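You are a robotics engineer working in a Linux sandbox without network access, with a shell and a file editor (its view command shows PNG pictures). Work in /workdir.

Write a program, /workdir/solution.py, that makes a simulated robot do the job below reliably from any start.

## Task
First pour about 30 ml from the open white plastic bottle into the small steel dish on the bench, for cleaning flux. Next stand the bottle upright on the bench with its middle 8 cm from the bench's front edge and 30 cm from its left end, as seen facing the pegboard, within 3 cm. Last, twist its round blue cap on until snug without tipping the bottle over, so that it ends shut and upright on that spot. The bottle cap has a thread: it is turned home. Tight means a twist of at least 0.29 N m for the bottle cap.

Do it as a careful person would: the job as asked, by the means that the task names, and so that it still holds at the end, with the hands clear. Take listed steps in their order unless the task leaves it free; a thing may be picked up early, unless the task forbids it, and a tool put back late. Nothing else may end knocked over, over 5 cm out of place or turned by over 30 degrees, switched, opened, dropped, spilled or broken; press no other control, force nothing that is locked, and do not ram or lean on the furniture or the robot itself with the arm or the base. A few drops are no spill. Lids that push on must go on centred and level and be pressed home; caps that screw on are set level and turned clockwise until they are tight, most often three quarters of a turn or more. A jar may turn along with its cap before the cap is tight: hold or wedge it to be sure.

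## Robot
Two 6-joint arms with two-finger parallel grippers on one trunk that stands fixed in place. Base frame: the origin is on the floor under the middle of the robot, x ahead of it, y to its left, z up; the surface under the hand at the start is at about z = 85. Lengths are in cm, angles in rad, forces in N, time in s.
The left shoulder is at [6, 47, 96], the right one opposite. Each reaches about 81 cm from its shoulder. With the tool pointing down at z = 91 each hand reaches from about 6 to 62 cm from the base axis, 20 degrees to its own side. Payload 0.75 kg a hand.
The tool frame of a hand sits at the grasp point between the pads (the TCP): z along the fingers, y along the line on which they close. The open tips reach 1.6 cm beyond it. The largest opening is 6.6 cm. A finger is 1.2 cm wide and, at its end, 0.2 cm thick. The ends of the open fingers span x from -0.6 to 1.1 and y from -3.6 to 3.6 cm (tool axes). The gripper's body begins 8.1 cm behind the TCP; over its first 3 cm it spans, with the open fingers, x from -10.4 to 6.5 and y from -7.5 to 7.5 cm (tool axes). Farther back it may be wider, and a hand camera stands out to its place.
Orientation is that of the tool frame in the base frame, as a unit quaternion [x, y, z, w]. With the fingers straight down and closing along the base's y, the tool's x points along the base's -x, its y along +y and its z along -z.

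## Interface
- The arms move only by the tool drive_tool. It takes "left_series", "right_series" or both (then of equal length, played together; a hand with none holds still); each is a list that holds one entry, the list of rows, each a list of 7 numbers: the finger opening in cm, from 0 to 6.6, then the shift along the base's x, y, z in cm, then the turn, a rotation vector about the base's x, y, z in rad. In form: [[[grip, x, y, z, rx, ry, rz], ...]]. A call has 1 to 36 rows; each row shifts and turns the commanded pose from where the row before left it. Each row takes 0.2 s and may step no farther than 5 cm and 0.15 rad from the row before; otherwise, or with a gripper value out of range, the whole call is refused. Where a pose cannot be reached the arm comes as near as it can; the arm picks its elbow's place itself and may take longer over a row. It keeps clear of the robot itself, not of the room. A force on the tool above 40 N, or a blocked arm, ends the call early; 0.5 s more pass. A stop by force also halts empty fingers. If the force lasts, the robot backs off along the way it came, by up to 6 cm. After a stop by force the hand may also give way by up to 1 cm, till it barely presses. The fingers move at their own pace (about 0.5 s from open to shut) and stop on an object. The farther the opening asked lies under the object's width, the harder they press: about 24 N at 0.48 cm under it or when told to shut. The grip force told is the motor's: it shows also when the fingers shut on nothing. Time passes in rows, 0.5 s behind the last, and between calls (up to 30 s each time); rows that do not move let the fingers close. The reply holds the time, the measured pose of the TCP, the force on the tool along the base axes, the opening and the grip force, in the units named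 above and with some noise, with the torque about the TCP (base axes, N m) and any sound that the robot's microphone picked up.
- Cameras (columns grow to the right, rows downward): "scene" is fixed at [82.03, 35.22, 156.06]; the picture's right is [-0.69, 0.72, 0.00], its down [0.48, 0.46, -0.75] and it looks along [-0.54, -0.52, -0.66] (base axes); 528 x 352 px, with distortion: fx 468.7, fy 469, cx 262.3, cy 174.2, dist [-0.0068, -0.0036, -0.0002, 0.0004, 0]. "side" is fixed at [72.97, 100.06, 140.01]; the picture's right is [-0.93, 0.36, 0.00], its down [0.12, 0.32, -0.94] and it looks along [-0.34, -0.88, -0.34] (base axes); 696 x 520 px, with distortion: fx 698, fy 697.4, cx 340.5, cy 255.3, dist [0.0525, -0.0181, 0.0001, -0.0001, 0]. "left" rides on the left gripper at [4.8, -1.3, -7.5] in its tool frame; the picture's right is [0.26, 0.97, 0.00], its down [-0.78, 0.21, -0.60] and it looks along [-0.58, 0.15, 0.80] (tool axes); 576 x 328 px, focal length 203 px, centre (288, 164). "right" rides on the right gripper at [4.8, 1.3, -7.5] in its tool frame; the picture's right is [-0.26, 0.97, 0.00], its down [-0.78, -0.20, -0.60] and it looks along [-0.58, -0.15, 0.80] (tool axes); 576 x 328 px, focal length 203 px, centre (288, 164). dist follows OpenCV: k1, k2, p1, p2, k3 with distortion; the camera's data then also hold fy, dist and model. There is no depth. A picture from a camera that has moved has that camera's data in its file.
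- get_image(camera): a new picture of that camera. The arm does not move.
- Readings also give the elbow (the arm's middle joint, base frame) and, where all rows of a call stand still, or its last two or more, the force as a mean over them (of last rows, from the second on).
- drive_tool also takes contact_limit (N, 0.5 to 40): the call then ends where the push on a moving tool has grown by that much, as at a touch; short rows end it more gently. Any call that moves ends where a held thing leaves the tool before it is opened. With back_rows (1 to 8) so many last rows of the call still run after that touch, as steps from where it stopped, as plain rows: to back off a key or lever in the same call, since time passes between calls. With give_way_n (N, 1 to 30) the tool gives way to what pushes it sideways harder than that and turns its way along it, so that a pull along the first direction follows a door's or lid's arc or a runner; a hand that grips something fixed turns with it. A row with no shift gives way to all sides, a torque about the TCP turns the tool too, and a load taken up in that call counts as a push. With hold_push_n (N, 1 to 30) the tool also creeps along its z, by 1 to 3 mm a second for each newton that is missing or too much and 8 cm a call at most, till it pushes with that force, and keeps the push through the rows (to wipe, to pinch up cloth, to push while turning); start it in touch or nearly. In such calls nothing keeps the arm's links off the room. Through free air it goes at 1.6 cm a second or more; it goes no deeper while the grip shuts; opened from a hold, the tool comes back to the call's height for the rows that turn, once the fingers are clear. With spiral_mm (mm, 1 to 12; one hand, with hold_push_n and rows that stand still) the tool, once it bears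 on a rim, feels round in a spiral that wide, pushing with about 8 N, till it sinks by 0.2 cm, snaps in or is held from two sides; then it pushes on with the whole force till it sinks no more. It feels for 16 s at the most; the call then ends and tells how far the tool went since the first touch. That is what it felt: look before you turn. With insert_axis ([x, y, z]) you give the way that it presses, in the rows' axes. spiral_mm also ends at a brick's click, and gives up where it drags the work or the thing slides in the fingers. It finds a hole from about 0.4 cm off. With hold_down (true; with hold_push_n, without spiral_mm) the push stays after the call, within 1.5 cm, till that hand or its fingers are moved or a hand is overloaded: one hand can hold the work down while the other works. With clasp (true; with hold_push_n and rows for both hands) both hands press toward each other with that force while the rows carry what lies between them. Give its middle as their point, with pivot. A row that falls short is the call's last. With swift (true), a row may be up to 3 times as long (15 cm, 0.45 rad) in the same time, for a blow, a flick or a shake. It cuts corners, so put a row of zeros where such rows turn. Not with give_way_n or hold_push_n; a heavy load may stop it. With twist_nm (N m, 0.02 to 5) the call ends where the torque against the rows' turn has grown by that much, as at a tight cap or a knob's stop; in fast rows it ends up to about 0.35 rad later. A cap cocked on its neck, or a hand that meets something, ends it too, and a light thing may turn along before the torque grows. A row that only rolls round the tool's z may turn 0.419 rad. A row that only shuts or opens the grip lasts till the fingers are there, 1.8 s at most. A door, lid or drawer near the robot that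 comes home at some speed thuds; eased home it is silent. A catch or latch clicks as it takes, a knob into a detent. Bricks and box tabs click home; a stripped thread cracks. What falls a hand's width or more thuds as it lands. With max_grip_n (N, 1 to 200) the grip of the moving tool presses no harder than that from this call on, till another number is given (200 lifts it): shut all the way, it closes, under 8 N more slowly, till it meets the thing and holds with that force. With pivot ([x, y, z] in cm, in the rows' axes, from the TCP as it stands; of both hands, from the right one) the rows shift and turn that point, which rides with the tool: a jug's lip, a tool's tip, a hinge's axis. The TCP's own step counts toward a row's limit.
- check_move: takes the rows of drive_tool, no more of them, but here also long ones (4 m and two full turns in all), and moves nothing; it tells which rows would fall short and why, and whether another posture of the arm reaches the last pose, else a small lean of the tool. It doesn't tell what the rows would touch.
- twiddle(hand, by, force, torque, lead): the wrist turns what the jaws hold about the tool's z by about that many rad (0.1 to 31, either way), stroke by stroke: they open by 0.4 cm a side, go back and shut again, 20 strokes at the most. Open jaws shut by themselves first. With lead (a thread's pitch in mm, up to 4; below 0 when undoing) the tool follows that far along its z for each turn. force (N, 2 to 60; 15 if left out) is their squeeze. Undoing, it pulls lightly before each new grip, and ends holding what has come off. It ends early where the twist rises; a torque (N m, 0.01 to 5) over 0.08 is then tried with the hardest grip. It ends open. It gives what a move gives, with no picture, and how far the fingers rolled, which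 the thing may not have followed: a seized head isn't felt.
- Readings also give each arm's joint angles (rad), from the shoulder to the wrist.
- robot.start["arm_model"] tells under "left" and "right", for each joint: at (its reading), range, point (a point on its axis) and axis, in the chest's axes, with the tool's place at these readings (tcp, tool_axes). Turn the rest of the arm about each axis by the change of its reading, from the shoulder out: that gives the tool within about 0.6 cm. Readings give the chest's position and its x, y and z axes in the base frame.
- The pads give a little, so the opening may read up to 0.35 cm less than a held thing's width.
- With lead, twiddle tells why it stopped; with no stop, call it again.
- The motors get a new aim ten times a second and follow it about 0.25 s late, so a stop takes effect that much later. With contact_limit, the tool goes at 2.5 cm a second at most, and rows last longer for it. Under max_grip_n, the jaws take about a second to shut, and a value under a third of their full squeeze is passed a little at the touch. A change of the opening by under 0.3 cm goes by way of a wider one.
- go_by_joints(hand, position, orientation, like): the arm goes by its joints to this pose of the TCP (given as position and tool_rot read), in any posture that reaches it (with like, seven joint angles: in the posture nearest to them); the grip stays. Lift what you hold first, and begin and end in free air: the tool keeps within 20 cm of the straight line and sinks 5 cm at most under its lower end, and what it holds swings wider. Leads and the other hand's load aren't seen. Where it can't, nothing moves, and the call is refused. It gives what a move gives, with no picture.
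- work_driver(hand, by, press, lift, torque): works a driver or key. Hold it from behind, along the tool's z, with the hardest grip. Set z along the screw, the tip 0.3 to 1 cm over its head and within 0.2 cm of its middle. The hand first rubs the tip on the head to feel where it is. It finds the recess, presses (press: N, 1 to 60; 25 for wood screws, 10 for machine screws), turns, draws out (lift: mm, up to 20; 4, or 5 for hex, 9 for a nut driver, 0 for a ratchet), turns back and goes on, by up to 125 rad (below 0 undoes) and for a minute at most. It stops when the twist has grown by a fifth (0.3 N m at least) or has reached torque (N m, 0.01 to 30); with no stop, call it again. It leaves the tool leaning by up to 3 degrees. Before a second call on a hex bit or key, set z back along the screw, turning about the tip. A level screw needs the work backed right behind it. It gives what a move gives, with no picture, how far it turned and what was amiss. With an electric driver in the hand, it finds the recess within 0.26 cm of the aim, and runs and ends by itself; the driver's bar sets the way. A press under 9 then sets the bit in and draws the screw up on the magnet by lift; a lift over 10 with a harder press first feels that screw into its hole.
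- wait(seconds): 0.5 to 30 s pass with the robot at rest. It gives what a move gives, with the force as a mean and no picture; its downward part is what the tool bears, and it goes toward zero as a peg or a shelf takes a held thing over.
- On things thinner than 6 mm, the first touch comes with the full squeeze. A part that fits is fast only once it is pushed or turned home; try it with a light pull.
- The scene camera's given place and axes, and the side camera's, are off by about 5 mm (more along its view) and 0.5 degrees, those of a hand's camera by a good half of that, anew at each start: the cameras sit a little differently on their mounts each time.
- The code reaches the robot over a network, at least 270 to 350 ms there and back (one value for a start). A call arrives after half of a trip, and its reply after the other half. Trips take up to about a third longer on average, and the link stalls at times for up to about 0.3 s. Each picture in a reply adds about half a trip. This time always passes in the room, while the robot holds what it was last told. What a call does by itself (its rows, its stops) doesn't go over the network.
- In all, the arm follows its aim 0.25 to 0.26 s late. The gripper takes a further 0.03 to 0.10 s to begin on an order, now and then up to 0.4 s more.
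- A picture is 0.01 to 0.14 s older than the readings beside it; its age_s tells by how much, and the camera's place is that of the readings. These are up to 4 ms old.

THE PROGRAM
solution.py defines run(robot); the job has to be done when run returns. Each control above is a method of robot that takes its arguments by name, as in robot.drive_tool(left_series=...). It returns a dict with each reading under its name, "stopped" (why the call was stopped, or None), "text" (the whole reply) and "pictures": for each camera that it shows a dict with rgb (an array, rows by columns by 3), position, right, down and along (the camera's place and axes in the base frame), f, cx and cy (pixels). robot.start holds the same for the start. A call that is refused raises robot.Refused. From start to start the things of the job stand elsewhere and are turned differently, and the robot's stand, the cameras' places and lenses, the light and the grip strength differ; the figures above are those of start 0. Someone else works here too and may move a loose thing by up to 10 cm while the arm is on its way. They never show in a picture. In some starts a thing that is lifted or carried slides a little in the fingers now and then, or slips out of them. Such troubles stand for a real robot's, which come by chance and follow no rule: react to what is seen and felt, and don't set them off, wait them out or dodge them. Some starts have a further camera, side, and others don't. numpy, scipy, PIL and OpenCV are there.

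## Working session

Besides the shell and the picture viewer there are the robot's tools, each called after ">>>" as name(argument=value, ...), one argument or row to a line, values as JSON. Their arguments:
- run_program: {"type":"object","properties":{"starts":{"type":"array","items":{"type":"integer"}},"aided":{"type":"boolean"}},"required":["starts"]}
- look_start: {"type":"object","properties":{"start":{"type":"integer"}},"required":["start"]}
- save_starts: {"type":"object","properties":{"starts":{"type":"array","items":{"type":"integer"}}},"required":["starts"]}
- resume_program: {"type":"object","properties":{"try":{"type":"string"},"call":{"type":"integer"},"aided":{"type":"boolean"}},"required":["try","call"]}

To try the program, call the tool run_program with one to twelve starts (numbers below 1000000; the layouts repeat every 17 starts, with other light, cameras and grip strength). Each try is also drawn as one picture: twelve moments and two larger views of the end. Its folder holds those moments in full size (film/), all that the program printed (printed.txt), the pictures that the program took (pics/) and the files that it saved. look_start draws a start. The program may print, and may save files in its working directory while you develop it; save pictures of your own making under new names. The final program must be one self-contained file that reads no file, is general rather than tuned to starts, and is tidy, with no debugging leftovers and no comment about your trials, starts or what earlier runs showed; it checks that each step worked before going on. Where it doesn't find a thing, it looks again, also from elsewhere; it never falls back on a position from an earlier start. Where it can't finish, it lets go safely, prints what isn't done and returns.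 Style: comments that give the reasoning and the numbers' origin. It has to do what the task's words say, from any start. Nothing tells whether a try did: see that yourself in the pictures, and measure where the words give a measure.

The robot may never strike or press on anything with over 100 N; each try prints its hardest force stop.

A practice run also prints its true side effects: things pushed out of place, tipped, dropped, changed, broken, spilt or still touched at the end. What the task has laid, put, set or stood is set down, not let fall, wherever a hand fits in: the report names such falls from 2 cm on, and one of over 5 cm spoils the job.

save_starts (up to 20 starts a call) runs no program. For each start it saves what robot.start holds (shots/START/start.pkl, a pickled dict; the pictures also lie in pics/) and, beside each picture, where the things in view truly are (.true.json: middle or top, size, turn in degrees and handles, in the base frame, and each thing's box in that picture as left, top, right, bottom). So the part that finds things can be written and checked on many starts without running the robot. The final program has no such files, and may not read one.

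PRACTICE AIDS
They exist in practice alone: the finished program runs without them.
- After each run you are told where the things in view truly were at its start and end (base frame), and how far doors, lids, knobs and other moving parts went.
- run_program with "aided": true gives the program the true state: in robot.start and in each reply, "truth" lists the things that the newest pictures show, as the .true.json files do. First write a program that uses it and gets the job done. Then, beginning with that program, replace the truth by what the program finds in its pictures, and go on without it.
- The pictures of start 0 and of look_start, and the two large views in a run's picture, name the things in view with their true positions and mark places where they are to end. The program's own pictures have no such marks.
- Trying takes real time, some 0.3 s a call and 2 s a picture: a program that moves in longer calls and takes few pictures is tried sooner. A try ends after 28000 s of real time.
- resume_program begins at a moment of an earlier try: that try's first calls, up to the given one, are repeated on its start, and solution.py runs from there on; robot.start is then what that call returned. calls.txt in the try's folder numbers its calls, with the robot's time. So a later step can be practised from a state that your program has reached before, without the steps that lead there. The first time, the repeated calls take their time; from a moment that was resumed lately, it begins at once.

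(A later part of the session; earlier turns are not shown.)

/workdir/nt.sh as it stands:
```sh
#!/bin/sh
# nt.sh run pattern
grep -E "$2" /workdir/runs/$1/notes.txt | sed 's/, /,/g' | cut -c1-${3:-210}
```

```bash
cd /workdir && sed -n 1,420p dev/f_job.py
```

```text
# ---------------------------------------------------------------- the job

# Pairs of places from which the left and the right hand's cameras overlook the bench.
LOOKOUTS = [([24, 20, 113], [25, -20, 113]), ([30, 6, 113], [30, -32, 113]), ([28, 34, 113], [32, -4, 113])]
WORKPLACE = (np.array([38.0, 0.0]), 36)    # middle and radius of what both hands reach
# The left hand's two holds on the bottle, as pitch and height. The first keeps the hand above the
# dish. The second is flatter, so that the right hand can turn over the neck.
CARRY, STEADY = (28 * DEG, 6.3), (14 * DEG, 5.8)
CARRIED_AT = 4.5           # the bottle's foot over the bench: just enough to clear the dish (3.3 cm)
BESIDE = 8.6               # from the dish's axis to that of a bottle which hangs 2 cm clear of its rim
ML_PER_RAD = 370           # near level, what the bottle gives for more tilt: the moment of the surface about the lip
ENOUGH_ML = POUR_ML - 5
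CROWDED = 8.7              # nearer to the bottle's axis, the gripper's body (6.5 cm) does not pass the neck
CAP_OPEN = 4.8             # a cm to spare on either side of the cap
WOUND_BACK, WOUND_UP = -2.6, 2.7           # the right wrist's roll at the start and the end of a stroke


def apart(a, b):
    return np.hypot(a[0] - b[0], a[1] - b[1])


class Job:
    def __init__(self, robot):
        self.robot, self.last = robot, robot.start
        self.left, self.right = Arm(self, "left"), Arm(self, "right")
        self.fixed = [name for name in ("scene", "side") if name in robot.start["pictures"]]
        self.places = {}           # where each thing was last seen standing
        self.spots = {}            # where the bottle is to stand, as each fixed camera sees it
        self.spot = None           # and as the left arm reads it
        self.pitch = CARRY[0]      # the pitch of the left hand's present hold
        self.cramped = False       # whether the right hand found no room at the cap
        self.mouth = None          # where the right arm reads the bottle's mouth
        self.poured, self.stands, self.cap_on, self.tight = 0.0, False, False, False

    def call(self, name, **arguments):
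        self.last = getattr(self.robot, name)(**arguments)
        return self.last

    def picture(self, camera):
        return self.robot.get_image(camera=camera)["pictures"][camera]

    # ------------------------------------------------------------ room to move

    def in_the_way(self, arm, but=None):
        """Balls round the other arm and round the things that stand on the bench."""
        other = self.right if arm is self.left else self.left
        taken = [hand.shape.name for hand in (arm, other) if hand.held]
        return np.vstack([other.body(other.here)] + [shape.balls(foot) for shape, foot in self.places.items()
                                                     if shape is not but and shape.name not in taken])

    def travel(self, arm, place, rot):
        """Swing to a pose; with the shoulder raised on the way, if it passes too near to something."""
        obstacles, start, goal = self.in_the_way(arm), arm.here, arm.reach(place, rot)
        up = np.array([0, -0.22, 0, 0, 0, 0])      # this lifts the hand by about 10 cm

        def room(joints):
            balls = arm.body(joints)
            return min(gap(balls, obstacles), np.min(balls[:, 2] - balls[:, 3]) - BENCH_Z)

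        def merit(route):
            return min(needed, *(room(q) for a, b in zip([start] + route, route) for q in np.linspace(a, b, 10)))

        needed = min(3, room(start), room(goal)) - 0.5
        routes = [[goal], [(start + goal) / 2 + up, goal], [start + up, goal], [goal + up, goal], [start + up, goal + up, goal]]
        route = max(routes, key=merit)
        if len(route) > 1 or merit(route) < 1: self.note('  travel', arm.side, place, needed, [round(float(merit(r)), 1) for r in routes])  # DEV
        for joints in route:
            arm.swing(joints)

    def park(self, arm):
        """Take a hand to its own side: high up if it is empty, low over the bench if it holds the cap."""
        place = np.array([36, 24, 91] if arm.held else [23, 30, 111]) * [1, np.sign(arm.shoulder[1]), 1]
        if np.linalg.norm(arm.pose[0] - place) > 3:
            self.travel(arm, place, arm.down(place))

    # ------------------------------------------------------------ finding things

    def look_round(self, lookouts):
        """Move the empty hands to a pair of lookouts; gives the views of all cameras that are free."""
        views = {}
        for arm, place in zip((self.left, self.right), np.array(lookouts, float)):
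            pose = place, aim(-0.2 * np.sign(arm.shoulder[1]), 92 * DEG)
            if not arm.held and arm.room([pose], self.in_the_way(arm)) > 3:
                self.travel(arm, *pose)
                views[arm.side] = arm.view()
        return {name: View(self.picture(name)) for name in self.fixed} | views

    def candidates(self, shape, views):
        """Where a thing may stand, those places first on which several views agree."""
        finds = [[find for find in shape.search(view, *WORKPLACE) if find.match > 0.6 * shape.sure] for view in views.values()]
        ranked = []
        for find in sum(finds, []):        # the fixed cameras come first, and give the better place
            if all(apart(find.foot, foot) > 5 for _, foot in ranked):
                votes = [max([0] + [other.match for other in some if apart(other.foot, find.foot) < 5]) for some in finds]
                ranked.append((np.linalg.norm(votes), np.r_[find.foot[:2], BENCH_Z]))
        ranked.sort(key=lambda entry: -entry[0])
        self.note(' candidates', shape.name, *[np.r_[foot[:2], votes] for votes, foot in ranked[:3]], self.tell(shape))  # DEV
        return [foot for votes, foot in ranked[:3] if votes > shape.sure]

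    def spot_by(self, view):
        """The bottle's spot by the bench's edges in one view, in which the things must not pass for an edge."""
        feet, screens = [], []
        for shape, place in self.places.items():
            seen = shape.find(view, place, 4.5)
            feet.append(seen.foot if seen else place)
            screens += list(shape.balls(feet[-1], margin=1.2 if seen else 3))
        view.screens = screens
        if not view.hand:
            view.screens += [ball + [0, 0, 0, 1] for arm in (self.left, self.right) for ball in arm.body(arm.here)]
        return spot_in(view, np.array(feet))

    def survey(self):
        """Find the three things and the bottle's spot, looking from further places while one is missing."""
        for lookouts in LOOKOUTS:
            missing = [shape for shape in (BOTTLE, DISH, CAP) if shape not in self.places]
            if not missing and self.spot is not None:
                return
            views = self.look_round(lookouts)
            for shape in missing:
                self.places.update({shape: foot for foot in self.candidates(shape, views)[:1]})
            for name, view in views.items():
                if self.places and name not in self.spots and (name in self.fixed or self.spot is None):
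                    spot = self.spot_by(view)
                    self.note(' edges', name, spot)  # DEV
                    if spot is not None and name in self.fixed:
                        self.spots[name] = spot
                    if self.spot is None:
                        self.spot = spot

    def guesses(self, shape):
        if shape in self.places:
            yield self.places.pop(shape)
        for lookouts in LOOKOUTS:
            yield from self.candidates(shape, self.look_round(lookouts))

    def locate(self, shape, look):
        """Find a thing close up, as someone may have moved it. `look` brings a camera to a guess."""
        for guess in self.guesses(shape):
            for _ in range(3):
                self.places[shape] = guess
                try:
                    seen = look(guess)
                except OutOfReach:
                    seen = None
                finally:
                    del self.places[shape]
                self.note(' locate', shape.name, guess, *(seen or ()), self.tell(shape))  # DEV
                if seen is None:
                    break
                moved, guess = apart(seen.foot, guess), np.r_[seen.foot[:2], BENCH_Z]
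                if moved < 4:
                    self.places[shape] = guess
                    return seen
        raise Trouble(f"the {shape.name} is not to be found within reach")

    def way_to_spot(self):
        """The shift from the standing bottle to its spot, if a fixed camera shows the bottle.

        Such a camera may be off by 3 cm, but it is off alike for the bottle and for the edges.
        """
        for name, spot in self.spots.items():
            view = View(self.picture(name))
            seen = BOTTLE.find(view, self.places[BOTTLE], 4.5)
            self.note(' spot', name, seen and seen.foot, seen and seen.match, spot, 'arm', self.places[BOTTLE], self.tell(BOTTLE))  # DEV
            if seen:
                return spot - view.at_height(seen.foot, BENCH_Z)
        return None

    # ------------------------------------------------------------ lifting and setting down

    def lift(self, arm, height):
        """Raise the held thing's foot by `height`, looking at each step whether it comes along."""
        floor, slid = arm.carried.foot[2], 0.0
        for step in (1.0, 1.0, 1.3, 1.5, 1.5):
            missing = floor + height - arm.carried.foot[2]
            if missing > 0.5:
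                arm.rise(min(step, missing), step=1)
                before = arm.held
                arm.check_hold(ignore=0.15)
                slid += np.linalg.norm(arm.held.foot - before.foot + (arm.held.axis - before.axis) * arm.shape.height / 2)
                if slid > 0.7:
                    raise Trouble(f"the {arm.shape.name} slides in the {arm.side} hand")

    def set_down(self, arm, foot, rot):
        """Stand the held thing on the bench at `foot`, and open the hand."""
        arm.settle(*arm.carrying(foot + UP * 1.2, UP, rot), within=0.25)
        if not arm.sink(3):
            raise Trouble(f"the {arm.shape.name} does not come to rest on the bench")
        arm.rest()
        stood = arm.carried.foot
        self.note(' down', stood, arm.carried.axis[:2] / DEG, self.tell(arm.shape))  # DEV
        return stood

    # ------------------------------------------------------------ the bottle

    def way_to_bottle(self, foot, hold):
        """The left hand's poses on its way to the bottle: a look from above, then three ever nearer."""
        pitch, height = hold
        obstacles = self.in_the_way(self.left, but=BOTTLE)

        def way(azimuth):
            ahead = heading(azimuth)
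            return [(foot + UP * 18 - ahead * 9, aim(azimuth, 50 * DEG))] + [
                (foot + UP * (height + up) - ahead * back, aim(azimuth, pitch)) for back, up in ((8, 3.5), (4.5, 0.7), (0, 0))]

        def merit(azimuth):
            poses = way(azimuth)
            ease = self.left.ease(poses + [(poses[-1][0] + UP * 7, poses[-1][1])])
            return 8 * min(ease, 0.35) + 2 * min(self.left.room(poses, obstacles), 2.5) - abs(azimuth + 20 * DEG)

        azimuth = max(np.arange(-120, 41, 5) * DEG, key=merit)
        if merit(azimuth) == -np.inf:
            raise OutOfReach("the bottle is out of the left hand's reach")
        self.note('  way', azimuth / DEG, self.left.ease(way(azimuth)), self.left.room(way(azimuth), obstacles))  # DEV
        return azimuth, way(azimuth)

    def grasp_bottle(self, hold):
        left = self.left

        def look(guess):
            self.travel(left, *self.way_to_bottle(guess, hold)[1][0])
            return BOTTLE.find(left.view(), guess, 13)

        def see_again():
            again = BOTTLE.find(left.view(), seen.foot, 2)
            self.note(' near', left.pose[0], again and (again.foot, again.axis[:2] / DEG, again.match), self.tell(BOTTLE))  # DEV
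            if again is None:
                raise Trouble("the bottle is no longer before the left hand")
            return again

        left.grip = OPEN
        self.park(self.right)
        seen = self.locate(BOTTLE, look)
        to_spot = self.way_to_spot()
        way = self.way_to_bottle(seen.foot, hold)[1]
        (far, near, at), rot = [place - seen.foot for place, _ in way[1:]], way[-1][1]
        self.travel(left, seen.foot + far, rot)
        seen = left.level(see_again())
        left.settle(seen.foot + near, rot, within=0.15)
        seen = left.level(see_again())
        left.line(seen.foot + at, rot, step=1)
        seen = see_again()
        if abs((seen.foot - left.pose[0]) @ rot[:, 1]) > 0.2:      # or one pad would push it over
            left.settle(seen.foot + at, rot, within=0.15)
        self.places[BOTTLE], self.pitch = seen.foot, hold[0]
        left.take(BOTTLE, seen.foot)
        # The bottle is now midway between the pads. If it looks otherwise, the camera is off by that.
        off = (left.held.foot + left.held.axis * hold[1]) * [0, 1, 0]
        left.mount, left.held = left.mount - off, left.held._replace(foot=left.held.foot - off)
        self.places[BOTTLE] = left.carried.foot
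        if to_spot is not None:
            self.spot = self.places[BOTTLE] + to_spot

    def take_bottle(self):
        self.grasp_bottle(CARRY)
        self.stands = False
        self.lift(self.left, CARRIED_AT)

    def hanging(self, place, azimuth):
        """The left hand's pose with the bottle upright over a place."""
        return self.left.carrying(np.r_[place[:2], self.places[BOTTLE][2] + CARRIED_AT], UP, aim(azimuth, self.pitch))

    def way_to_carry(self, start, goal):
        """Places at most 4 cm apart, on a way that leads round the dish and stays over the bench as far as can be."""
        dish = np.r_[self.places.get(DISH, goal)[:2], 0]
        ring = [dish + (BESIDE + 1) * heading(k * np.pi / 6) for k in range(12)]

        def along(route, spacing):
            return np.vstack([np.linspace(a[:2], b[:2], int(apart(a, b) / spacing) + 2)[1:] for a, b in zip(route, route[1:])])

        def cost(route):
            x, y = along(route, 0.5).T
            unsafe = np.hypot(x - dish[0], y - dish[1]) < BESIDE - 1
            if self.spot is not None:
                unsafe |= (x < self.spot[0] - FROM_FRONT + 2) | (y > self.spot[1] + FROM_END - 2)
            return len(x) + 5 * unsafe.sum()

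        return along(min(([start, *via, goal] for count in range(3) for via in product(ring, repeat=count)), key=cost), 4)

    def carry_bottle(self, goal):
        """Bring the bottle over a place.

        It is open, so it stays low and upright: if it slips, it lands on its foot. The hold is felt
        after each short stretch, before the fingers can drag it over by its neck.
        """
        left = self.left
        closing = left.pose[1][:, 1]
        azimuth, wished = np.arctan2(-closing[0], closing[1]), self.way_to_bottle(np.r_[goal[:2], BENCH_Z], CARRY)[0]
        for place in self.way_to_carry(left.carried.foot, goal):
            azimuth = max(azimuth + np.arange(-15, 16, 3) * DEG,
                          key=lambda a: 6 * min(left.ease([self.hanging(place, a)]), 0.3) - abs(a - wished))
            left.line(*self.hanging(place, azimuth), step=1.6)
            self.note('  carry', place, azimuth / DEG, wished / DEG, left.ease([self.hanging(place, azimuth)]), left.carried.foot, self.tell(BOTTLE))  # DEV
        left.check_hold()

    def stand_bottle(self, place):
        self.carry_bottle(place)
        self.places[BOTTLE] = self.set_down(self.left, np.r_[place[:2], self.places[BOTTLE][2]], self.left.pose[1])
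        self.release_bottle()

    def release_bottle(self):
        """Open the left hand, see that the bottle stays standing, and draw back."""
        left = self.left
        left.jaws(OPEN)
        seen = BOTTLE.find(left.view(), self.places[BOTTLE], 2)
        self.withdraw_left()
        if seen is None:
            raise Trouble("the bottle does not stand where it was put")
        self.places[BOTTLE] = seen.foot

    def withdraw_left(self):
        place, rot = self.left.pose
        for back, up in ((8, 3.5), (6, 6), (3, 9)):
            pose = place - back * unit(rot[:, 2] * [1, 1, 0]) + UP * up, rot
            if self.left.ease([pose]) > 0:
                self.left.line(*pose, step=1.5)
                break
        self.park(self.left)

    # ------------------------------------------------------------ pouring

    def pouring(self, dish, azimuth, tilt, above=0.0):
        """The left hand's pose with the bottle tilted towards `azimuth` and its lip over the dish."""
        ahead = heading(azimuth)
        axis, under = UP * np.cos(tilt) + ahead * np.sin(tilt), ahead * np.cos(tilt) - UP * np.sin(tilt)
        # The lip is 3.2 cm over the rim, which the shoulder then clears by 1.4 cm; while the bottle is
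        # steeper, it is as high as keeps the foot 3 cm over the bench. The stream arcs forward by up to
        # 2.5 cm, and the last drops run back along the neck as far.
        height = max(6.5, 3 + 12.5 * axis[2] - 1.5 * under[2]) + above
        lip = dish + UP * height - 0.4 * ahead
        foot = lip - BOTTLE.height * axis - BODY[-1][0] * under
        return self.left.carrying(foot, axis, aim(azimuth, self.pitch + tilt))

    def way_to_pour(self, dish):
        """The direction in which to pour, and the pose from which the right camera watches from the side."""
        left, right = self.left, self.right

        def poses(azimuth):
            return [self.pouring(dish, azimuth, tilt * DEG, above) for tilt, above in ((30, 2), (65, 2.5), (72, 0), (95, 0))]

        def watching(azimuth, pitch, distance):
            # From 39 degrees up, the near rim leaves the far wall's foot free, and the neck its lower half.
            # The hand turns 10 degrees aside, so that the bottle shows between its fingers.
            rot = aim(azimuth + 10 * DEG, pitch)
            return dish + UP * 1.5 - distance * aim(azimuth, 39 * DEG)[:, 2] - rot @ right.camera, rot

        def merit(option):
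            azimuth, pitch, distance = option
            pose = watching(*option)
            return (20 * min(right.ease([pose]), 0.15) + 3 * min(right.room([pose], taken), 3.5) - distance / 3
                    - 5 * pitch - 2 * abs(azimuth - along - np.pi / 2))

        radial = left.azimuth_to(dish)
        along = max(radial + np.arange(-60, 61, 5) * DEG, key=lambda a: 5 * min(left.ease(poses(a)), 0.2) - abs(a - radial))
        taken = np.vstack([left.body(left.reach(*pose)) for pose in poses(along)])
        best = max(product(right.azimuth_to(dish) + np.arange(-45, 31, 15) * DEG, np.arange(50, 76, 6) * DEG,
                           (23, 26, 29, 33)), key=merit)
        self.note(' pour plan', radial / DEG, along / DEG, left.ease(poses(along)), best[0] / DEG, best[1] / DEG, best[2], right.room([watching(*best)], taken))  # DEV
        if merit(best) == -np.inf:
            raise OutOfReach("the dish is out of reach")
        return along, watching(*best)

    def watch(self, dish):
        """A new view of the dish, which only the arm's creep has shifted in the picture."""
        view = self.right.view()
        seen = DISH_RIM.pull(view, dish.foot, dish.axis, shift=0.1, lean=0.1 * DEG, reach=0.3)
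        if seen.match < DISH_RIM.sure:
            raise Trouble("the dish is no longer under the bottle")
        return view, seen

    def aim_lip(self, dish, azimuth):
        """Where the dish stands by the left arm's readings, which differ from the right's by up to 3 cm.

        The right camera sees both the dish and the bottle, tilted too little to pour.
        """
        left = self.left
        target = np.r_[dish.foot[:2], self.places[BOTTLE][2]]
        for above in (2.5, 1.0):
            left.line(*self.pouring(target, azimuth, 64 * DEG, above), step=1.5, step_turn=0.06)
            left.rest()
            left.check_hold(ignore=0.3)
            (view, dish), carried = self.watch(dish), left.carried
            shifts = [dish.foot - target + np.array(step) for step in product((-2, -1, 0, 1, 2), (-2, -1, 0, 1, 2), (-0.7, 0.7))]
            seen = max((BOTTLE.pull(view, carried.foot + shift, carried.axis) for shift in shifts), key=lambda s: s.match)
            seen = BOTTLE.fit(view, seen.foot, seen.axis)
            self.note(' lip', dish.foot, dish.match, carried.foot + BOTTLE.height * carried.axis, seen.foot + BOTTLE.height * seen.axis, seen.match, np.arccos(seen.axis @ dish.axis) / DEG, np.arccos(carried.axis[2]) / DEG, self.tell(BOTTLE), self.tell(DISH))  # DEV
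            if seen.match < 0.5 * BOTTLE.sure or angle_between(seen.axis, carried.axis) > 12 * DEG:     # the hands hide half of it
                raise Trouble("the bottle cannot be made out over the dish")
            target = dish.foot + carried.foot - seen.foot + BOTTLE.height * (carried.axis - seen.axis)
        return target

    def trickle(self, dish, target, azimuth):
        """Tilt on by small steps, till the level in the dish shows that it is enough."""
        left, tilt, already = self.left, 71 * DEG, self.poured
        view, dish = self.watch(dish)
        first = level_in(view, dish)
        try:
            while self.poured < POUR_ML - 6:       # that much still runs before the stream is cut
                if tilt > 95 * DEG:
                    raise Trouble("no liquid is seen to rise in the dish")
                left.line(*self.pouring(target, azimuth, tilt), step=1, step_turn=0.03)
                left.rest()
                left.check_hold(ignore=0.5)
                view, dish = self.watch(dish)
                self.poured = already + volume(first, level_in(view, dish))
                self.note(' tilt', tilt / DEG, np.arccos(left.carried.axis[2]) / DEG, first, self.poured, dish.match, self.tell(BOTTLE))  # DEV
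                # Half of what is missing, but enough to keep the stream from dying and dribbling.
                tilt += np.clip(0.5 * (POUR_ML - self.poured) / ML_PER_RAD, 0.4 * DEG, 1.4 * DEG)
        finally:
            if left.held:
                left.line(*self.pouring(target, azimuth, 60 * DEG, 1), step=1.5)       # briskly, to cut the stream off
        self.call("wait", seconds=1.5)
        self.poured = already + volume(first, level_in(*self.watch(dish)))
        self.note(' poured', self.poured)  # DEV

    def pour(self):
        left, right = self.left, self.right
        azimuth = None
```

```bash
cd /workdir && sed -n 421,810p dev/f_job.py
```

```text
        def look(guess):
            nonlocal azimuth
            self.park(right)
            azimuth, watching = self.way_to_pour(guess)
            self.carry_bottle(guess - BESIDE * heading(azimuth))
            self.travel(right, *watching)
            right.rest()
            return (DISH_NEAR if self.poured < 3 else DISH_RIM).find(right.view(), guess, 13)

        self.tag = 'grasp'  # DEV
        self.take_bottle()
        self.tag = 'dish'  # DEV
        dish = right.level(self.locate(DISH, look))
        # The hand tilts before it turns to the dish. Flat and in line with the forearm, the wrist would be straight.
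        place, upright = left.pose
        tilted = turn(upright[:, 1] * 30 * DEG) @ upright
        left.line(place, tilted, step_turn=0.06)
        target = self.aim_lip(dish, azimuth)
        self.tag = 'pour'  # DEV
        self.trickle(dish, target, azimuth)
        self.park(right)
        for rot in (tilted, upright):
            left.line(place, rot, step=1.5, step_turn=0.06)
        self.places[DISH] = np.r_[target[:2], BENCH_Z]
        if self.poured < ENOUGH_ML:
            raise Trouble(f"the dish holds only {self.poured:.0f} ml")

    # ------------------------------------------------------------ standing it on its spot

    def near_spot(self):
        """The spot itself, or a place up to 1.5 cm from it if the dish or the right arm's reach asks for that."""
        def room(place):
            return gap(BOTTLE.balls(place), DISH.balls(self.places[DISH]))

        def merit(place):
            joints = self.right.solve(place + UP * 17, self.right.down(place))      # with the cap over the neck
            return 5 * min(room(place), 0.5) + (0 if joints is None else 15 * min(joints[2], 0.62)) - apart(place, spot)

        spot = np.r_[self.spot[:2], BENCH_Z]
        place = max((spot + far * heading(k * np.pi / 6) for far in (0, 0.5, 1, 1.5) for k in range(12)), key=merit)
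        if room(place) < -0.3:
            raise Trouble("the dish is on the bottle's spot")
        return place

    def cap_in_the_way(self):
        return CAP in self.places and not self.right.held and (self.cramped or apart(self.places[CAP], self.spot) < CROWDED)

    def stand(self, within):
        """See to it that the bottle stands free, at most `within` cm from its spot."""
        self.tag = 'stand'  # DEV
        if self.spot is None:
            raise Trouble("the bench's edges are not to be found")
        for _ in range(3):
            if self.left.held:
                if not self.cap_on and not self.right.held:
                    with suppress(Trouble):        # without its cap, the bottle can still be stood
                        self.find_cap()
                    if self.cap_in_the_way():
                        self.carry_bottle(self.spot + [4, 20, 0])
                        self.pick_cap()
                    self.park(self.right)
                self.stand_bottle(self.near_spot())
            if BOTTLE in self.places:
                to_spot = self.way_to_spot()
                if to_spot is not None:
                    self.spot = self.places[BOTTLE] + to_spot
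                self.note(' stood', self.places[BOTTLE], self.spot, self.tell(BOTTLE))  # DEV
                self.stands = apart(self.places[BOTTLE], self.spot) < within
                if self.stands and not self.cap_in_the_way():
                    return
            self.take_bottle()
        raise Trouble("the bottle does not come to stand on its spot")

    # ------------------------------------------------------------ the cap

    def see_cap(self, shape, foot, within):
        """The cap from close above, standing near `foot`."""
        view = self.right.view()
        guesses = [foot + np.array(step) * within for step in product((-0.5, 0, 0.5), (-0.5, 0, 0.5), (0,))]
        seen = max((CAP_TOP.pull(view, guess, UP, reach=0.6) for guess in guesses), key=lambda s: s.match)
        seen = shape.fit(view, seen.foot + (seen.axis - UP) * CAP.height, UP, lean=3 * DEG, reach=0.3)
        self.note(' cap', self.right.pose[0], seen.foot, seen.axis[:2] / DEG, seen.match, self.tell(CAP))  # DEV
        if seen.match < shape.sure:
            raise Trouble("the cap is no longer under the right hand")
        return seen

    def over_cap(self, shape, foot, rot, above, within):
        """Come to `above` cm over the cap's top. Gives its foot as seen from there."""
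        self.right.settle(foot + UP * (CAP.height + above), rot, within)
        seen = self.see_cap(shape, foot, 0.6)
        if angle_between(seen.axis, UP) > 10 * DEG:
            raise Trouble("the cap does not lie level")
        if shape is CAP_NEAR:
            seen = self.right.level(seen)
        return seen.foot + (seen.axis - UP) * CAP.height

    def grip_cap(self, shape, foot, rot, above):
        """Shut on the cap from `above` cm over its top, with its middle on the wrist's axis."""
        right = self.right
        foot = self.over_cap(shape, foot, rot, above, 0.1)
        if apart(foot, right.pose[0]) > 0.13:
            right.settle(foot + UP * (CAP.height + above), rot, 0.08)
        right.take(shape, foot)

    def find_cap(self):
        """The cap's foot, as seen from high above it."""
        right = self.right

        def look(guess):
            self.travel(right, guess + UP * 20 - 2 * heading(right.azimuth_to(guess)), right.down(guess, -0.8))
            view = right.view()
            seen = CAP.find(view, guess, 13)
            seen = seen and CAP_TOP.fit(view, seen.foot, UP, reach=0.3)
            return seen if seen and seen.match > 0.8 * CAP_TOP.sure else None

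        seen = self.locate(CAP, look)
        return seen.foot + (seen.axis - UP) * CAP.height

    def roll_with_room(self, foot, heights, rolls=np.arange(WOUND_BACK, WOUND_UP, 0.2)):
        """The roll, early in `rolls` if it can be, at which the right hand has room at these heights over the cap."""
        right, obstacles = self.right, self.in_the_way(self.right, but=CAP)
        rooms = np.array([right.room([(foot + UP * up, right.down(foot, roll)) for up in heights], obstacles) for roll in rolls])
        best = np.argmax(np.minimum(rooms, 3) - abs(rolls - rolls[0]) / 6)
        self.note(' pick', heights, rolls[best], rooms[best])  # DEV
        self.cramped = rooms[best] < 0
        if self.cramped:
            raise Trouble("the right hand has no room at the cap")
        return rolls[best]

    def pick_cap(self):
        right = self.right
        right.grip = CAP_OPEN
        foot = self.find_cap()
        roll = self.roll_with_room(foot, (1.9, 5, 8.5))
        # At 8.5 cm the gripper's body passes over the bottle.
        other_roll = self.roll_with_room(foot, (8.5,), roll + np.linspace(1.7, 2.9, 7) * (1 if roll < 0 else -1))
        sightings = []
        for next_roll in (other_roll, roll, None):
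            place, rot = right.pose
            sightings.append((place, rot, (foot + UP * CAP.height - place) @ rot))
            if next_roll is not None:
                self.travel(right, foot + UP * 8.5, right.down(foot, next_roll))
                seen = self.see_cap(CAP_TOP, foot, 1.5)
                foot = seen.foot + (seen.axis - UP) * CAP.height
        foot = right.calibrate(sightings) - UP * CAP.height
        rot = right.down(foot, roll)
        foot = self.over_cap(CAP_NEAR, foot, rot, 2, 0.3)
        # The camera may also sit a cm nearer to the tips or farther off. A light touch on the bench tells.
        if not right.sink(3.6):
            raise Trouble("the fingertips do not find the bench beside the cap")
        error = right.pose[0][2] - TIPS - foot[2]
        self.note(' bench', right.pose[0], error, right.reading('wrist_force'))  # DEV
        right.rise(0.6)
        if abs(error) > 1.6:
            raise Trouble("the right hand comes to rest before it reaches the cap")
        right.mount = right.mount - [0, 0, error]
        self.grip_cap(CAP_NEAR, foot + UP * error, rot, 0.3)           # the tips end 0.3 cm over the bench
        self.places[CAP] = right.carried.foot
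        self.lift(right, 2)

    def see_neck(self, mouth, within):
        """The bottle under the held cap, and the view."""
        right = self.right
        view = right.view()
        right.check_hold(view=view, lean=1.5 * DEG)
        view.screens = list(CAP.balls(*right.carried[:2], margin=-0.1))
        seen = NECK.fit(view, mouth - UP * BOTTLE.height, UP, reach=0.4) if within < 1 else NECK.find(view, mouth, within)
        if seen is None or seen.match < NECK.sure:
            raise Trouble("the bottle's neck is not to be seen under the cap")
        self.note(' mouth', seen.foot + seen.axis * BOTTLE.height, seen.axis[:2] / DEG, seen.match, 'cap', right.carried.foot, self.tell(CAP), self.tell(BOTTLE))  # DEV
        return seen, view

    def seat_cap(self):
        """Lower the cap onto the neck by sight, till it sinks to the thread.

        It has under a mm of play, about as much as the joints scatter. So it often meets the rim
        first, and would be cocked if it were pushed about there. It is lifted and aimed anew.
        """
        right = self.right
        mouth = self.left.carried.foot + UP * BOTTLE.height
        rot = right.down(mouth, WOUND_BACK)
        right.rise(mouth[2] + 4 - right.carried.foot[2])
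        self.travel(right, *right.carrying(mouth + UP * 8, UP, rot))
        mouth = right.level(self.see_neck(mouth, 4)[0]).foot + UP * BOTTLE.height
        right.settle(*right.carrying(mouth + UP * 2, UP, rot), within=0.2)
        seen, view = self.see_neck(mouth, 0.5)
        mouth = right.level(seen).foot + UP * BOTTLE.height
        mouth = view.at_height(mouth, mouth[2] - 0.33)     # the white bottle looks that much nearer than it is
        drifts, heights = [np.zeros(3)], [mouth[2]]
        for _ in range(20):
            if angle_between(right.held.axis, -UP) > 10 * DEG:
                raise Trouble("the cap has turned in the fingers")
            aimed = mouth - np.mean(drifts, axis=0)
            right.settle(*right.carrying(aimed + UP * 0.5, UP, rot), within=0.06)
            right.sink(2.2)
            self.note(' touch', mouth - right.carried.foot, self.tell(CAP), self.tell(BOTTLE))  # DEV
            if mouth[2] - right.carried.foot[2] > 0.55:    # on the rim it is 0 deep, on the thread 0.9 cm
                seen = CAP_TOP.fit(right.view(), *right.carried[:2])
                self.note(' in', seen.axis[:2] / DEG, seen.match)  # DEV
                if angle_between(seen.axis, UP) < 8 * DEG:
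                    self.mouth, self.cap_on = mouth, True
                    del self.places[CAP]
                    return
                right.rise(3, step=1)
                right.check_hold()
                continue
            # The touches tell the mouth's height, and with it the distance along the line of sight.
            # The higher ones count, as the cap may also stick half way in.
            heights.append(right.carried.foot[2])
            seen, view = self.see_neck(mouth, 0.5)
            mouth = view.at_height(seen.foot + seen.axis * BOTTLE.height, np.percentile(heights, 70))
            drifts.append((right.carried.foot - aimed) * [1, 1, 0])
            self.note(' rim', (right.carried.foot - mouth) @ right.pose[1], 'dz', (seen.foot + seen.axis * BOTTLE.height - mouth)[2], 'drift', drifts[-1])  # DEV
            right.rise(0.9, step=0.6)
        raise Trouble("the cap does not go onto the neck")

    def leave_cap(self, pushing):
        """Open the right hand and raise it. A push that is still on would sink the open hand by a cm,
        so it is taken off in the same row; the thread then holds the cap down."""
        right = self.right
        right.grip, right.held = CAP_OPEN, None
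        right.drive([np.r_[UP * 1.8 * pushing, 0, 0, 0], np.zeros(6), np.zeros(6)])
        right.rise(3, step=1.5)

    def twist(self):
        """The torque against turning the cap on."""
        return -float(self.right.reading("wrist_torque") @ self.right.lean.T @ self.right.pose[1][:, 2])

    def snug(self):
        """Turn on by small steps while the twist rises, and tell whether the cap is tight.

        The reading holds up to 0.1 N m of the wrist's own friction. Far beyond that margin the cap
        would climb out of the fingers.
        """
        twists = []
        while len(twists) < 5 or (len(twists) < 20 and twists[-1] > 0.17):
            self.right.roll(0.017)
            twists.append(self.twist())
            self.note(' snug', self.right.joints[5], twists[-1], self.right.opening, self.tell(CAP))  # DEV
            if twists[-1] > TIGHT_NM + 0.15 or sum(twist > TIGHT_NM + 0.08 for twist in twists) > 3:
                return True
        return False

    def stroke(self):
        """Turn the cap on till it is tight or the wrist is wound up."""
        right = self.right
        for _ in range(12):
            left_over = WOUND_UP - 0.3 - right.joints[5]
            if left_over < 0.2:
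                break
            # Slowly, since at the end the twist rises by 0.5 N m in 0.1 rad.
            stopped = right.roll(min(left_over, 1.75), step=0.05, hold_push_n=3, twist_nm=0.2)
            self.note(' roll', stopped, right.joints[5], self.twist(), right.pose[0], right.opening, self.tell(CAP), self.tell(BOTTLE))  # DEV
            if (stopped or self.twist() > 0.2) and self.snug():
                return True
        return False

    def tighten(self):
        right = self.right
        foot = self.mouth - UP * 0.9
        for _ in range(4):
            # A fresh grip puts the cap on the wrist's axis, so that turning does not drag the bottle.
            rot = right.down(foot, WOUND_BACK)
            self.travel(right, foot + UP * 4.5, rot)
            self.grip_cap(CAP_TOP, self.over_cap(CAP_TOP, foot, rot, 2, 0.3), rot, 0.15)
            tight = self.stroke()
            foot = right.carried.foot
            self.leave_cap(pushing=True)
            if tight:
                seen = self.see_cap(CAP_TOP, foot, 0.6)
                self.note(' shut', self.mouth - seen.foot, self.tell(CAP), self.tell(BOTTLE))  # DEV
                if angle_between(seen.axis, UP) > 10 * DEG or self.mouth[2] - seen.foot[2] < 0.7:
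                    raise Trouble("the cap is stuck without being home")
                self.tight = True
                return
        raise Trouble("the cap does not get tight")

    def close(self):
        self.tag = 'steady'  # DEV
        self.grasp_bottle(STEADY)
        if apart(self.places[BOTTLE], self.spot) > 2.3:
            raise Trouble("the bottle has left its spot")
        self.left.rest()
        if self.cap_on:
            self.find_cap_on_neck()
        else:
            self.tag = 'cap'  # DEV
            if not self.right.held:
                self.pick_cap()
            self.tag = 'seat'  # DEV
            self.seat_cap()
            self.leave_cap(pushing=False)
        self.tag = 'turn'  # DEV
        self.tighten()
        self.tag = 'end'  # DEV
        self.park(self.right)
        self.release_bottle()

    def find_cap_on_neck(self):
        right = self.right
        foot = self.left.carried.foot + UP * (BOTTLE.height - 0.9)
        right.grip = CAP_OPEN
        self.travel(right, foot + UP * 9, right.down(foot, WOUND_BACK))
        try:
            seen = self.see_cap(CAP_TOP, foot, 2.5)
        except Trouble:
            self.cap_on = False
            raise
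        self.mouth = seen.foot + (seen.axis - UP) * CAP.height + UP * 0.9

    # ------------------------------------------------------------ starting afresh

    def free_right(self):
        right = self.right
        if right.held and not self.cap_on:
            foot = self.places[CAP]
            if right.carried.foot[2] > foot[2] + 0.4:
                rot = right.pose[1]
                if apart(right.carried.foot, foot) > 2:
                    if apart(foot, self.spot) < CROWDED:
                        foot = np.r_[self.spot[:2] - [0, CROWDED + 2], foot[2]]
                    right.rise(4)
                    rot = right.down(foot, self.roll_with_room(foot, (1.9, 5, 8.5)))
                    self.travel(right, *right.carrying(foot + UP * 14, UP, rot))
                self.places[CAP] = self.set_down(right, foot, rot)
        if right.grip < CAP_OPEN:
            right.jaws(CAP_OPEN)
        if right.pose[1][2, 2] < -0.95 and right.pose[0][2] < 104:
            right.rise(107 - right.pose[0][2])
        self.park(right)

    def free_left(self):
        left = self.left
        if left.held and left.carried.foot[2] > self.places[BOTTLE][2] + 0.5:
            foot = self.places[BOTTLE]
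            if apart(left.carried.foot, foot) > 2:
                self.stand_bottle(foot)
                return
            self.places[BOTTLE] = self.set_down(left, foot, left.pose[1])
        if left.grip < OPEN:
            left.jaws(OPEN)
        if left.pose[0][2] < 102:
            self.withdraw_left()
        self.park(left)

    def let_go(self):
        """Set down what the hands hold, open them and take them out of the way."""
        self.tag = 'letgo'  # DEV
        for free in (self.free_right, self.free_left):
            for _ in range(2):
                try:
                    free()
                    break
                except (Trouble, self.robot.Refused) as trouble:
                    print("While letting go:", trouble)
                    self.note('LETGO', trouble)  # DEV

    def work(self):
        """Do whatever is still to be done."""
        if self.poured < ENOUGH_ML:
            self.survey()
            self.pour()
        if not self.tight:
            self.stand(within=1.9)
            self.close()
        self.stand(within=2.4)


def run(robot):
    job = Job(robot)
    for _ in range(7):
        try:
            job.work()
            print(f"Done: about {job.poured:.0f} ml are poured, the bottle stands on its spot, and its cap is tight.")
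            return
        except (Trouble, robot.Refused) as trouble:
            print("Starting afresh:", trouble)
            job.note('TROUBLE', trouble, job.tell(BOTTLE), job.tell(CAP), job.tell(DISH))  # DEV
            job.let_go()
    undone = {"pouring 30 ml into the dish": job.poured >= ENOUGH_ML, "standing the bottle on its spot": job.stands,
              "twisting the cap tight": job.tight}
    print("Not done:", "; ".join(step for step, done in undone.items() if not done) or "the last check")
```

```bash
cd /workdir && cat dev/gauge.py; ls runs | tail -20; cat dev/lv.py; ./nt.sh 025 "tilt|poured" 90 | head -150
```

```text
import numpy as np
from scipy.spatial.transform import Rotation as R
def run(robot):
    s=robot.start
    robot.drive_tool(right_series=[[[6.6,-0.5,-2,1.5,0,0,0]]*10])
    robot.drive_tool(left_series=[[[0,0,0,1,0,0,0]]*7])
    p=np.radians(12); az=0.0; ahead=np.array([np.cos(az),np.sin(az),0]); UP=np.array([0,0,1.])
    z=ahead*np.cos(p)-UP*np.sin(p); x=-ahead*np.sin(p)-UP*np.cos(p); M=np.column_stack([x,np.cross(z,x),z])
    r=robot.go_by_joints(hand='left',position=[38,-8,102],orientation=R.from_matrix(M).as_quat().tolist())
    q=r['left_joint angles'][-1]; sg=np.sign(q); print(r["left_joint angles"])
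    zz=R.from_quat(r['left_tool_rot']).as_matrix()[:,2]
    r=robot.drive_tool(left_series=[[[0,0,0,0,*(zz*sg*0.1)]]*30])
    r=robot.wait(seconds=25); print(r['left_position'],r['left_opening'],r['left_joint angles'],R.from_quat(r['left_tool_rot']).as_matrix()[:,0])
025_start204
025_start205
025_start207
025_start210
025_start212
025_start213
025_start215
025_start216
025_start217
025_start218
025_start219
025_start220
026_start207
027_start207
028_start207
029_start207
030_start210
031_start216
032_start218
033_start220
import sys; sys.path.insert(0,'/workdir/dev')
from data import *
g=load('a_head','c_view','d_shape','d2_bench'); globals().update(g)
rows=[]
for run in sys.argv[2:]:
    fs=sorted(glob.glob(f'runs/{run}/p*_right_pour.pkl')); n=int(sys.argv[1])
    v,d,T=view_of(fs[0]); D=np.array(d['r']['right_position'])+[0,15,0]
    dish=DISH_NEAR.find(v,np.array(T['steel dish']['centre']) if 'steel dish' in T else D,13); d0=dish
    ims=[]
    for k,f in enumerate(fs):
        v,d,T=view_of(f)
        dish=DISH_RIM.pull(v,dish.foot,dish.axis,shift=0.1,lean=0.1*DEG,reach=0.3)
        lv=level_in(v,dish); print(run,k,np.round(dish.foot-d0.foot,2),np.round((dish.axis-d0.axis)[:2]/DEG,1),'%.2f'%dish.match,'lv %.2f'%lv,'fixed %.2f'%level_in(v,d0),T.get('alcohol bottle',{}).get('tilt'))
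        if k==0 or k>=len(fs)-n:
            im=overlay(d['pic'],v,[(DISH_RIM,dish)],scale=290,pad=12); im=cv2.copyMakeBorder(im,0,230-im.shape[0]if im.shape[0]<230 else 0,0,292-im.shape[1],0)[:230]
            w=np.clip(far_wall(v,dish)[::-1],0,255).astype(np.uint8); w=cv2.cvtColor(cv2.resize(w,(292,174),interpolation=cv2.INTER_NEAREST),cv2.COLOR_GRAY2BGR)
            y=int(174-lv/2.6*174); cv2.line(w,(0,y),(25,y),(0,0,255),1); cv2.line(w,(267,y),(292,y),(0,0,255),1)
            ims.append(np.vstack([im,w]))
    rows.append(np.hstack(ims))
cv2.imwrite('/tmp/a.png',np.vstack(rows))
```

```bash
cd /workdir && cat nt.sh; for d in runs/025_*; do echo $d $(grep -E " tilt | poured " $d/notes.txt | awk '{ if ($4=="tilt") printf "%s:%s(%s) ", $5,$8,$7; else printf "=> %s", $5}'); done; cat runs/030_start210/printed.txt; ls runs/030_start210
```

```text
#!/bin/sh
# nt.sh run pattern
grep -E "$2" /workdir/runs/$1/notes.txt | sed 's/, /,/g' | cut -c1-${3:-210}
runs/025_start204 71.0:0.0(0.42) 72.4:0.0(0.42) 73.8:0.0(0.42) 75.2:0.0(0.42) 76.6:0.88(0.42) 78.0:0.88(0.42) 79.4:0.0(0.42) 80.8:0.0(0.42) 82.2:0.88(0.42) 83.6:8.97(0.42) 85.0:21.21(0.42) 85.68:28.08(0.42) => 34.12
runs/025_start205 71.0:0.0(0.45) 72.4:0.0(0.45) 73.8:-0.88(0.45) 75.2:0.0(0.45) 76.6:-0.88(0.45) 78.0:0.88(0.45) 79.4:20.33(0.45) 80.15:21.3(0.45) 80.82:25.22(0.45) => 32.23
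runs/025_start207 71.0:-1.77(0.51) 72.4:-1.77(0.51) 73.8:-1.77(0.51) 75.2:-1.77(0.51) 76.6:-2.65(0.51) 78.0:-1.77(0.51) 79.4:-1.77(0.51) 80.8:0.89(0.51) 82.2:10.95(0.51) 83.6:17.6(0.51) 84.56:28.43(0.51) => 37.66
runs/025_start210 71.0:0.89(0.51) 72.4:0.0(0.51) 73.8:-0.89(0.51) 75.2:0.89(0.51) 76.6:0.0(0.51) 78.0:0.89(0.51) 79.4:0.89(0.51) 80.8:6.32(0.51) 82.2:17.6(0.51) 83.16:23.45(0.51) 83.67:31.47(0.51) => 26.43
runs/025_start212 71.0:0.0(0.45) 72.4:0.0(0.45) 73.8:-0.88(0.45) 75.2:0.0(0.45) 76.6:-0.88(0.45) 78.0:-0.88(0.45) 79.4:-0.88(0.45) 80.8:0.0(0.45) 82.2:-0.88(0.45) 83.6:4.46(0.45) 85.0:13.66(0.45) 86.27:21.3(0.45) 86.94:28.2(0.45) => 32.23
runs/025_start213 71.0:-0.88(0.42) 72.4:-0.88(0.42) 73.8:-1.75(0.42) 75.2:-0.88(0.42) 76.6:-1.75(0.42) 78.0:-1.75(0.42) 79.4:-0.88(0.42) 80.8:-1.75(0.42) 82.2:6.24(0.42) 83.6:23.16(0.42) 84.13:28.08(0.42) => 34.12
runs/025_start215 71.0:0.0(0.48) 72.4:0.0(0.48) 73.8:0.0(0.48) 75.2:0.0(0.48) 76.6:0.0(0.48) 78.0:-0.88(0.48) 79.4:-0.88(0.48) 80.8:-0.88(0.48) 82.2:-4.38(0.48) 83.6:14.66(0.48) 84.79:16.57(0.48) 85.83:23.35(0.48) 86.34:26.32(0.48) => 32.36
runs/025_start216 71.0:-0.88(0.48) 72.4:-3.51(0.48) 73.8:-3.51(0.48) 75.2:-2.64(0.48) 76.6:-3.51(0.48) 78.0:-3.51(0.48) 79.4:-3.51(0.48) 80.8:-4.38(0.48) 82.2:3.57(0.48) 83.6:14.66(0.48) 84.79:19.45(0.48) 85.6:25.33(0.48) => 26.32
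runs/025_start217 71.0:-1.74(0.39) 72.4:-2.61(0.39) 73.8:-2.61(0.39) 75.2:-1.74(0.39) 76.6:-4.32(0.39) 78.0:-2.61(0.39) 79.4:-3.47(0.39) 80.8:-2.61(0.39) 82.2:-2.61(0.39) 83.6:-2.61(0.39) 85.0:-0.87(0.39) 86.4:14.48(0.39) 87.6:22.09(0.39) 88.21:26.97(0.39) => 29.95
runs/025_start218 71.0:-0.89(0.51) 72.4:-1.77(0.51) 73.8:-1.77(0.51) 75.2:-0.89(0.51) 76.6:-1.77(0.51) 78.0:-1.77(0.51) 79.4:-1.77(0.51) 80.8:-2.65(0.51) 82.2:-3.53(0.51) 83.6:5.41(0.51) 85.0:12.83(0.51) 86.33:18.56(0.51) 87.21:26.43(0.51) => 33.52
runs/025_start219 71.0:0.0(0.45) 72.4:0.0(0.45) 73.8:0.0(0.45) 75.2:0.0(0.45) 76.6:-0.88(0.45) 78.0:-0.88(0.45) 79.4:8.09(0.45) 80.8:15.55(0.45) 81.92:21.3(0.45) 82.59:24.23(0.45) => 32.23
runs/025_start220 71.0:-0.88(0.45) 72.4:0.0(0.45) 73.8:0.0(0.45) 75.2:0.0(0.45) 76.6:0.0(0.45) 78.0:0.0(0.45) 79.4:-0.88(0.45) 80.8:-0.88(0.45) 82.2:-0.88(0.45) 83.6:9.93(0.45) 85.0:19.37(0.45) 85.82:24.23(0.45) => 30.2
[1.344, 0.874, 0.0, 0.88, -1.377, 1.314, 1.682]
[37.93, -8.01, 100.55] 4.89 [1.346, 0.883, 0.0, 0.845, -1.339, 1.323, -1.353] [0.25597965 0.1220444  0.95894712]
calls.txt
film
film.png
pics
printed.txt
solution.py
```

```bash
cd /workdir && python3 dev/lv.py 4 025_start207 025_start210 025_start216 | tail -42; for r in 026_start207 027_start207 028_start207 029_start207; do echo $r; head -c 600 runs/$r/solution.py | tail -c 300; echo; wc -l runs/$r/calls.txt; done
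```

```text
025_start207 0 [-0.    0.01 -0.01] [ 0. -0.] 0.68 lv 0.54 fixed 0.51 63
025_start207 1 [0.03 0.01 0.  ] [ 0. -0.] 0.65 lv 0.51 fixed 0.51 72
025_start207 2 [ 0.03  0.02 -0.01] [ 0. -0.] 0.66 lv 0.51 fixed 0.51 73
025_start207 3 [ 0.03  0.02 -0.01] [ 0.1 -0. ] 0.65 lv 0.51 fixed 0.51 74
025_start207 4 [0.03 0.01 0.  ] [ 0.1 -0.1] 0.66 lv 0.51 fixed 0.51 76
025_start207 5 [ 0.04 -0.01 -0.04] [ 0.1 -0.1] 0.64 lv 0.51 fixed 0.48 77
025_start207 6 [ 0.06  0.   -0.06] [ 0.1 -0.1] 0.62 lv 0.51 fixed 0.48 78
025_start207 7 [ 0.06  0.01 -0.05] [ 0.1 -0.1] 0.62 lv 0.51 fixed 0.48 80
025_start207 8 [ 0.08  0.01 -0.06] [ 0.1 -0.1] 0.64 lv 0.63 fixed 0.57 81
025_start207 9 [ 0.11  0.02 -0.07] [ 0.1 -0.1] 0.64 lv 0.93 fixed 0.93 82
025_start207 10 [ 0.12  0.03 -0.09] [ 0.2 -0.2] 0.63 lv 1.11 fixed 1.11 84
025_start207 11 [ 0.1   0.03 -0.08] [ 0.2 -0.2] 0.64 lv 1.47 fixed 1.44 85
025_start207 12 [ 0.05  0.07 -0.15] [ 0.2 -0.2] 0.69 lv 1.71 fixed 1.59 59
025_start210 0 [ 0.    0.01 -0.01] [0. 0.] 0.70 lv 0.63 fixed 0.63 65
025_start210 1 [ 0.01 -0.01 -0.  ] [ 0. -0.] 0.68 lv 0.66 fixed 0.66 72
025_start210 2 [-0.01 -0.03 -0.01] [ 0.1 -0. ] 0.68 lv 0.66 fixed 0.66 73
025_start210 3 [-0.03 -0.02  0.01] [ 0.1 -0. ] 0.70 lv 0.69 fixed 0.66 75
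025_start210 4 [-0.03 -0.02 -0.  ] [ 0.1 -0. ] 0.72 lv 0.66 fixed 0.66 76
025_start210 5 [-0.03  0.01 -0.01] [ 0.1 -0. ] 0.71 lv 0.72 fixed 0.69 77
025_start210 6 [-0.04 -0.01  0.02] [ 0.1 -0. ] 0.71 lv 0.66 fixed 0.63 79
025_start210 7 [-0.04 -0.01  0.02] [ 0.2 -0. ] 0.71 lv 0.66 fixed 0.66 80
025_start210 8 [-0.03 -0.01  0.01] [ 0.2 -0. ] 0.70 lv 0.81 fixed 0.81 82
025_start210 9 [-0.04 -0.01  0.02] [ 0.2 -0.1] 0.67 lv 1.17 fixed 1.17 83
025_start210 10 [-0.03 -0.01  0.02] [ 0.2 -0.1] 0.69 lv 1.44 fixed 1.41 84
025_start210 11 [-0.02 -0.01  0.01] [ 0.3 -0.1] 0.69 lv 1.59 fixed 1.50 85
025_start210 12 [-0.05  0.01 -0.  ] [ 0.3 -0.1] 0.71 lv 1.47 fixed 1.44 60
025_start216 0 [ 0.  0. -0.] [ 0. -0.] 0.72 lv 0.54 fixed 0.51 63
025_start216 1 [ 0.04  0.01 -0.02] [ 0. -0.] 0.72 lv 0.54 fixed 0.54 70
025_start216 2 [ 0.05  0.02 -0.03] [ 0. -0.] 0.70 lv 0.54 fixed 0.54 71
025_start216 3 [ 0.07  0.03 -0.05] [ 0. -0.] 0.72 lv 0.51 fixed 0.51 73
025_start216 4 [ 0.07  0.03 -0.04] [-0.  -0.1] 0.71 lv 0.48 fixed 0.51 74
025_start216 5 [ 0.08  0.03 -0.05] [-0.  -0.1] 0.70 lv 0.48 fixed 0.51 76
025_start216 6 [ 0.12  0.03 -0.05] [-0.  -0.1] 0.70 lv 0.48 fixed 0.54 77
025_start216 7 [ 0.13  0.05 -0.06] [-0.  -0.1] 0.69 lv 0.48 fixed 0.57 79
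025_start216 8 [ 0.15  0.06 -0.08] [-0.  -0.1] 0.69 lv 0.48 fixed 0.39 80
025_start216 9 [ 0.16  0.07 -0.09] [-0.  -0.1] 0.70 lv 0.75 fixed 0.78 81
025_start216 10 [ 0.15  0.06 -0.08] [-0.  -0.1] 0.70 lv 1.08 fixed 1.11 83
025_start216 11 [ 0.15  0.08 -0.08] [-0.  -0.1] 0.69 lv 1.23 fixed 1.26 84
025_start216 12 [ 0.15  0.08 -0.09] [-0.  -0.1] 0.70 lv 1.41 fixed 1.44 85
025_start216 13 [ 0.08  0.07 -0.08] [-0.  -0.1] 0.71 lv 1.47 fixed 1.44 57
026_start207
=np.array([0,0,1.])
    z=ahead*np.cos(p)-UP*np.sin(p); x=-ahead*np.sin(p)-UP*np.cos(p); M=np.column_stack([x,np.cross(z,x),z])
    r=robot.go_by_joints(hand='left',position=[38,-8,102],orientation=R.from_matrix(M).as_quat().tolist())
    q=r['left_joint angles'][-1]; sg=-np.sign(q)
    zz=R.from_qu
32 runs/026_start207/calls.txt
027_start207
=np.array([0,0,1.])
    z=ahead*np.cos(p)-UP*np.sin(p); x=-ahead*np.sin(p)-UP*np.cos(p); M=np.column_stack([x,np.cross(z,x),z])
    r=robot.go_by_joints(hand='left',position=[38,-8,102],orientation=R.from_matrix(M).as_quat().tolist())
    q=r['left_joint angles'][-1]; sg=-np.sign(q)
    zz=R.from_qu
101 runs/027_start207/calls.txt
028_start207
=np.array([0,0,1.])
    z=ahead*np.cos(p)-UP*np.sin(p); x=-ahead*np.sin(p)-UP*np.cos(p); M=np.column_stack([x,np.cross(z,x),z])
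    r=robot.go_by_joints(hand='left',position=[38,-8,102],orientation=R.from_matrix(M).as_quat().tolist())
    q=r['left_joint angles'][-1]; sg=np.sign(q); print(r["left_jo
32 runs/028_start207/calls.txt
029_start207
=np.array([0,0,1.])
    z=ahead*np.cos(p)-UP*np.sin(p); x=-ahead*np.sin(p)-UP*np.cos(p); M=np.column_stack([x,np.cross(z,x),z])
    r=robot.go_by_joints(hand='left',position=[38,-8,102],orientation=R.from_matrix(M).as_quat().tolist())
    q=r['left_joint angles'][-1]; sg=np.sign(q); print(r["left_jo
101 runs/029_start207/calls.txt
```

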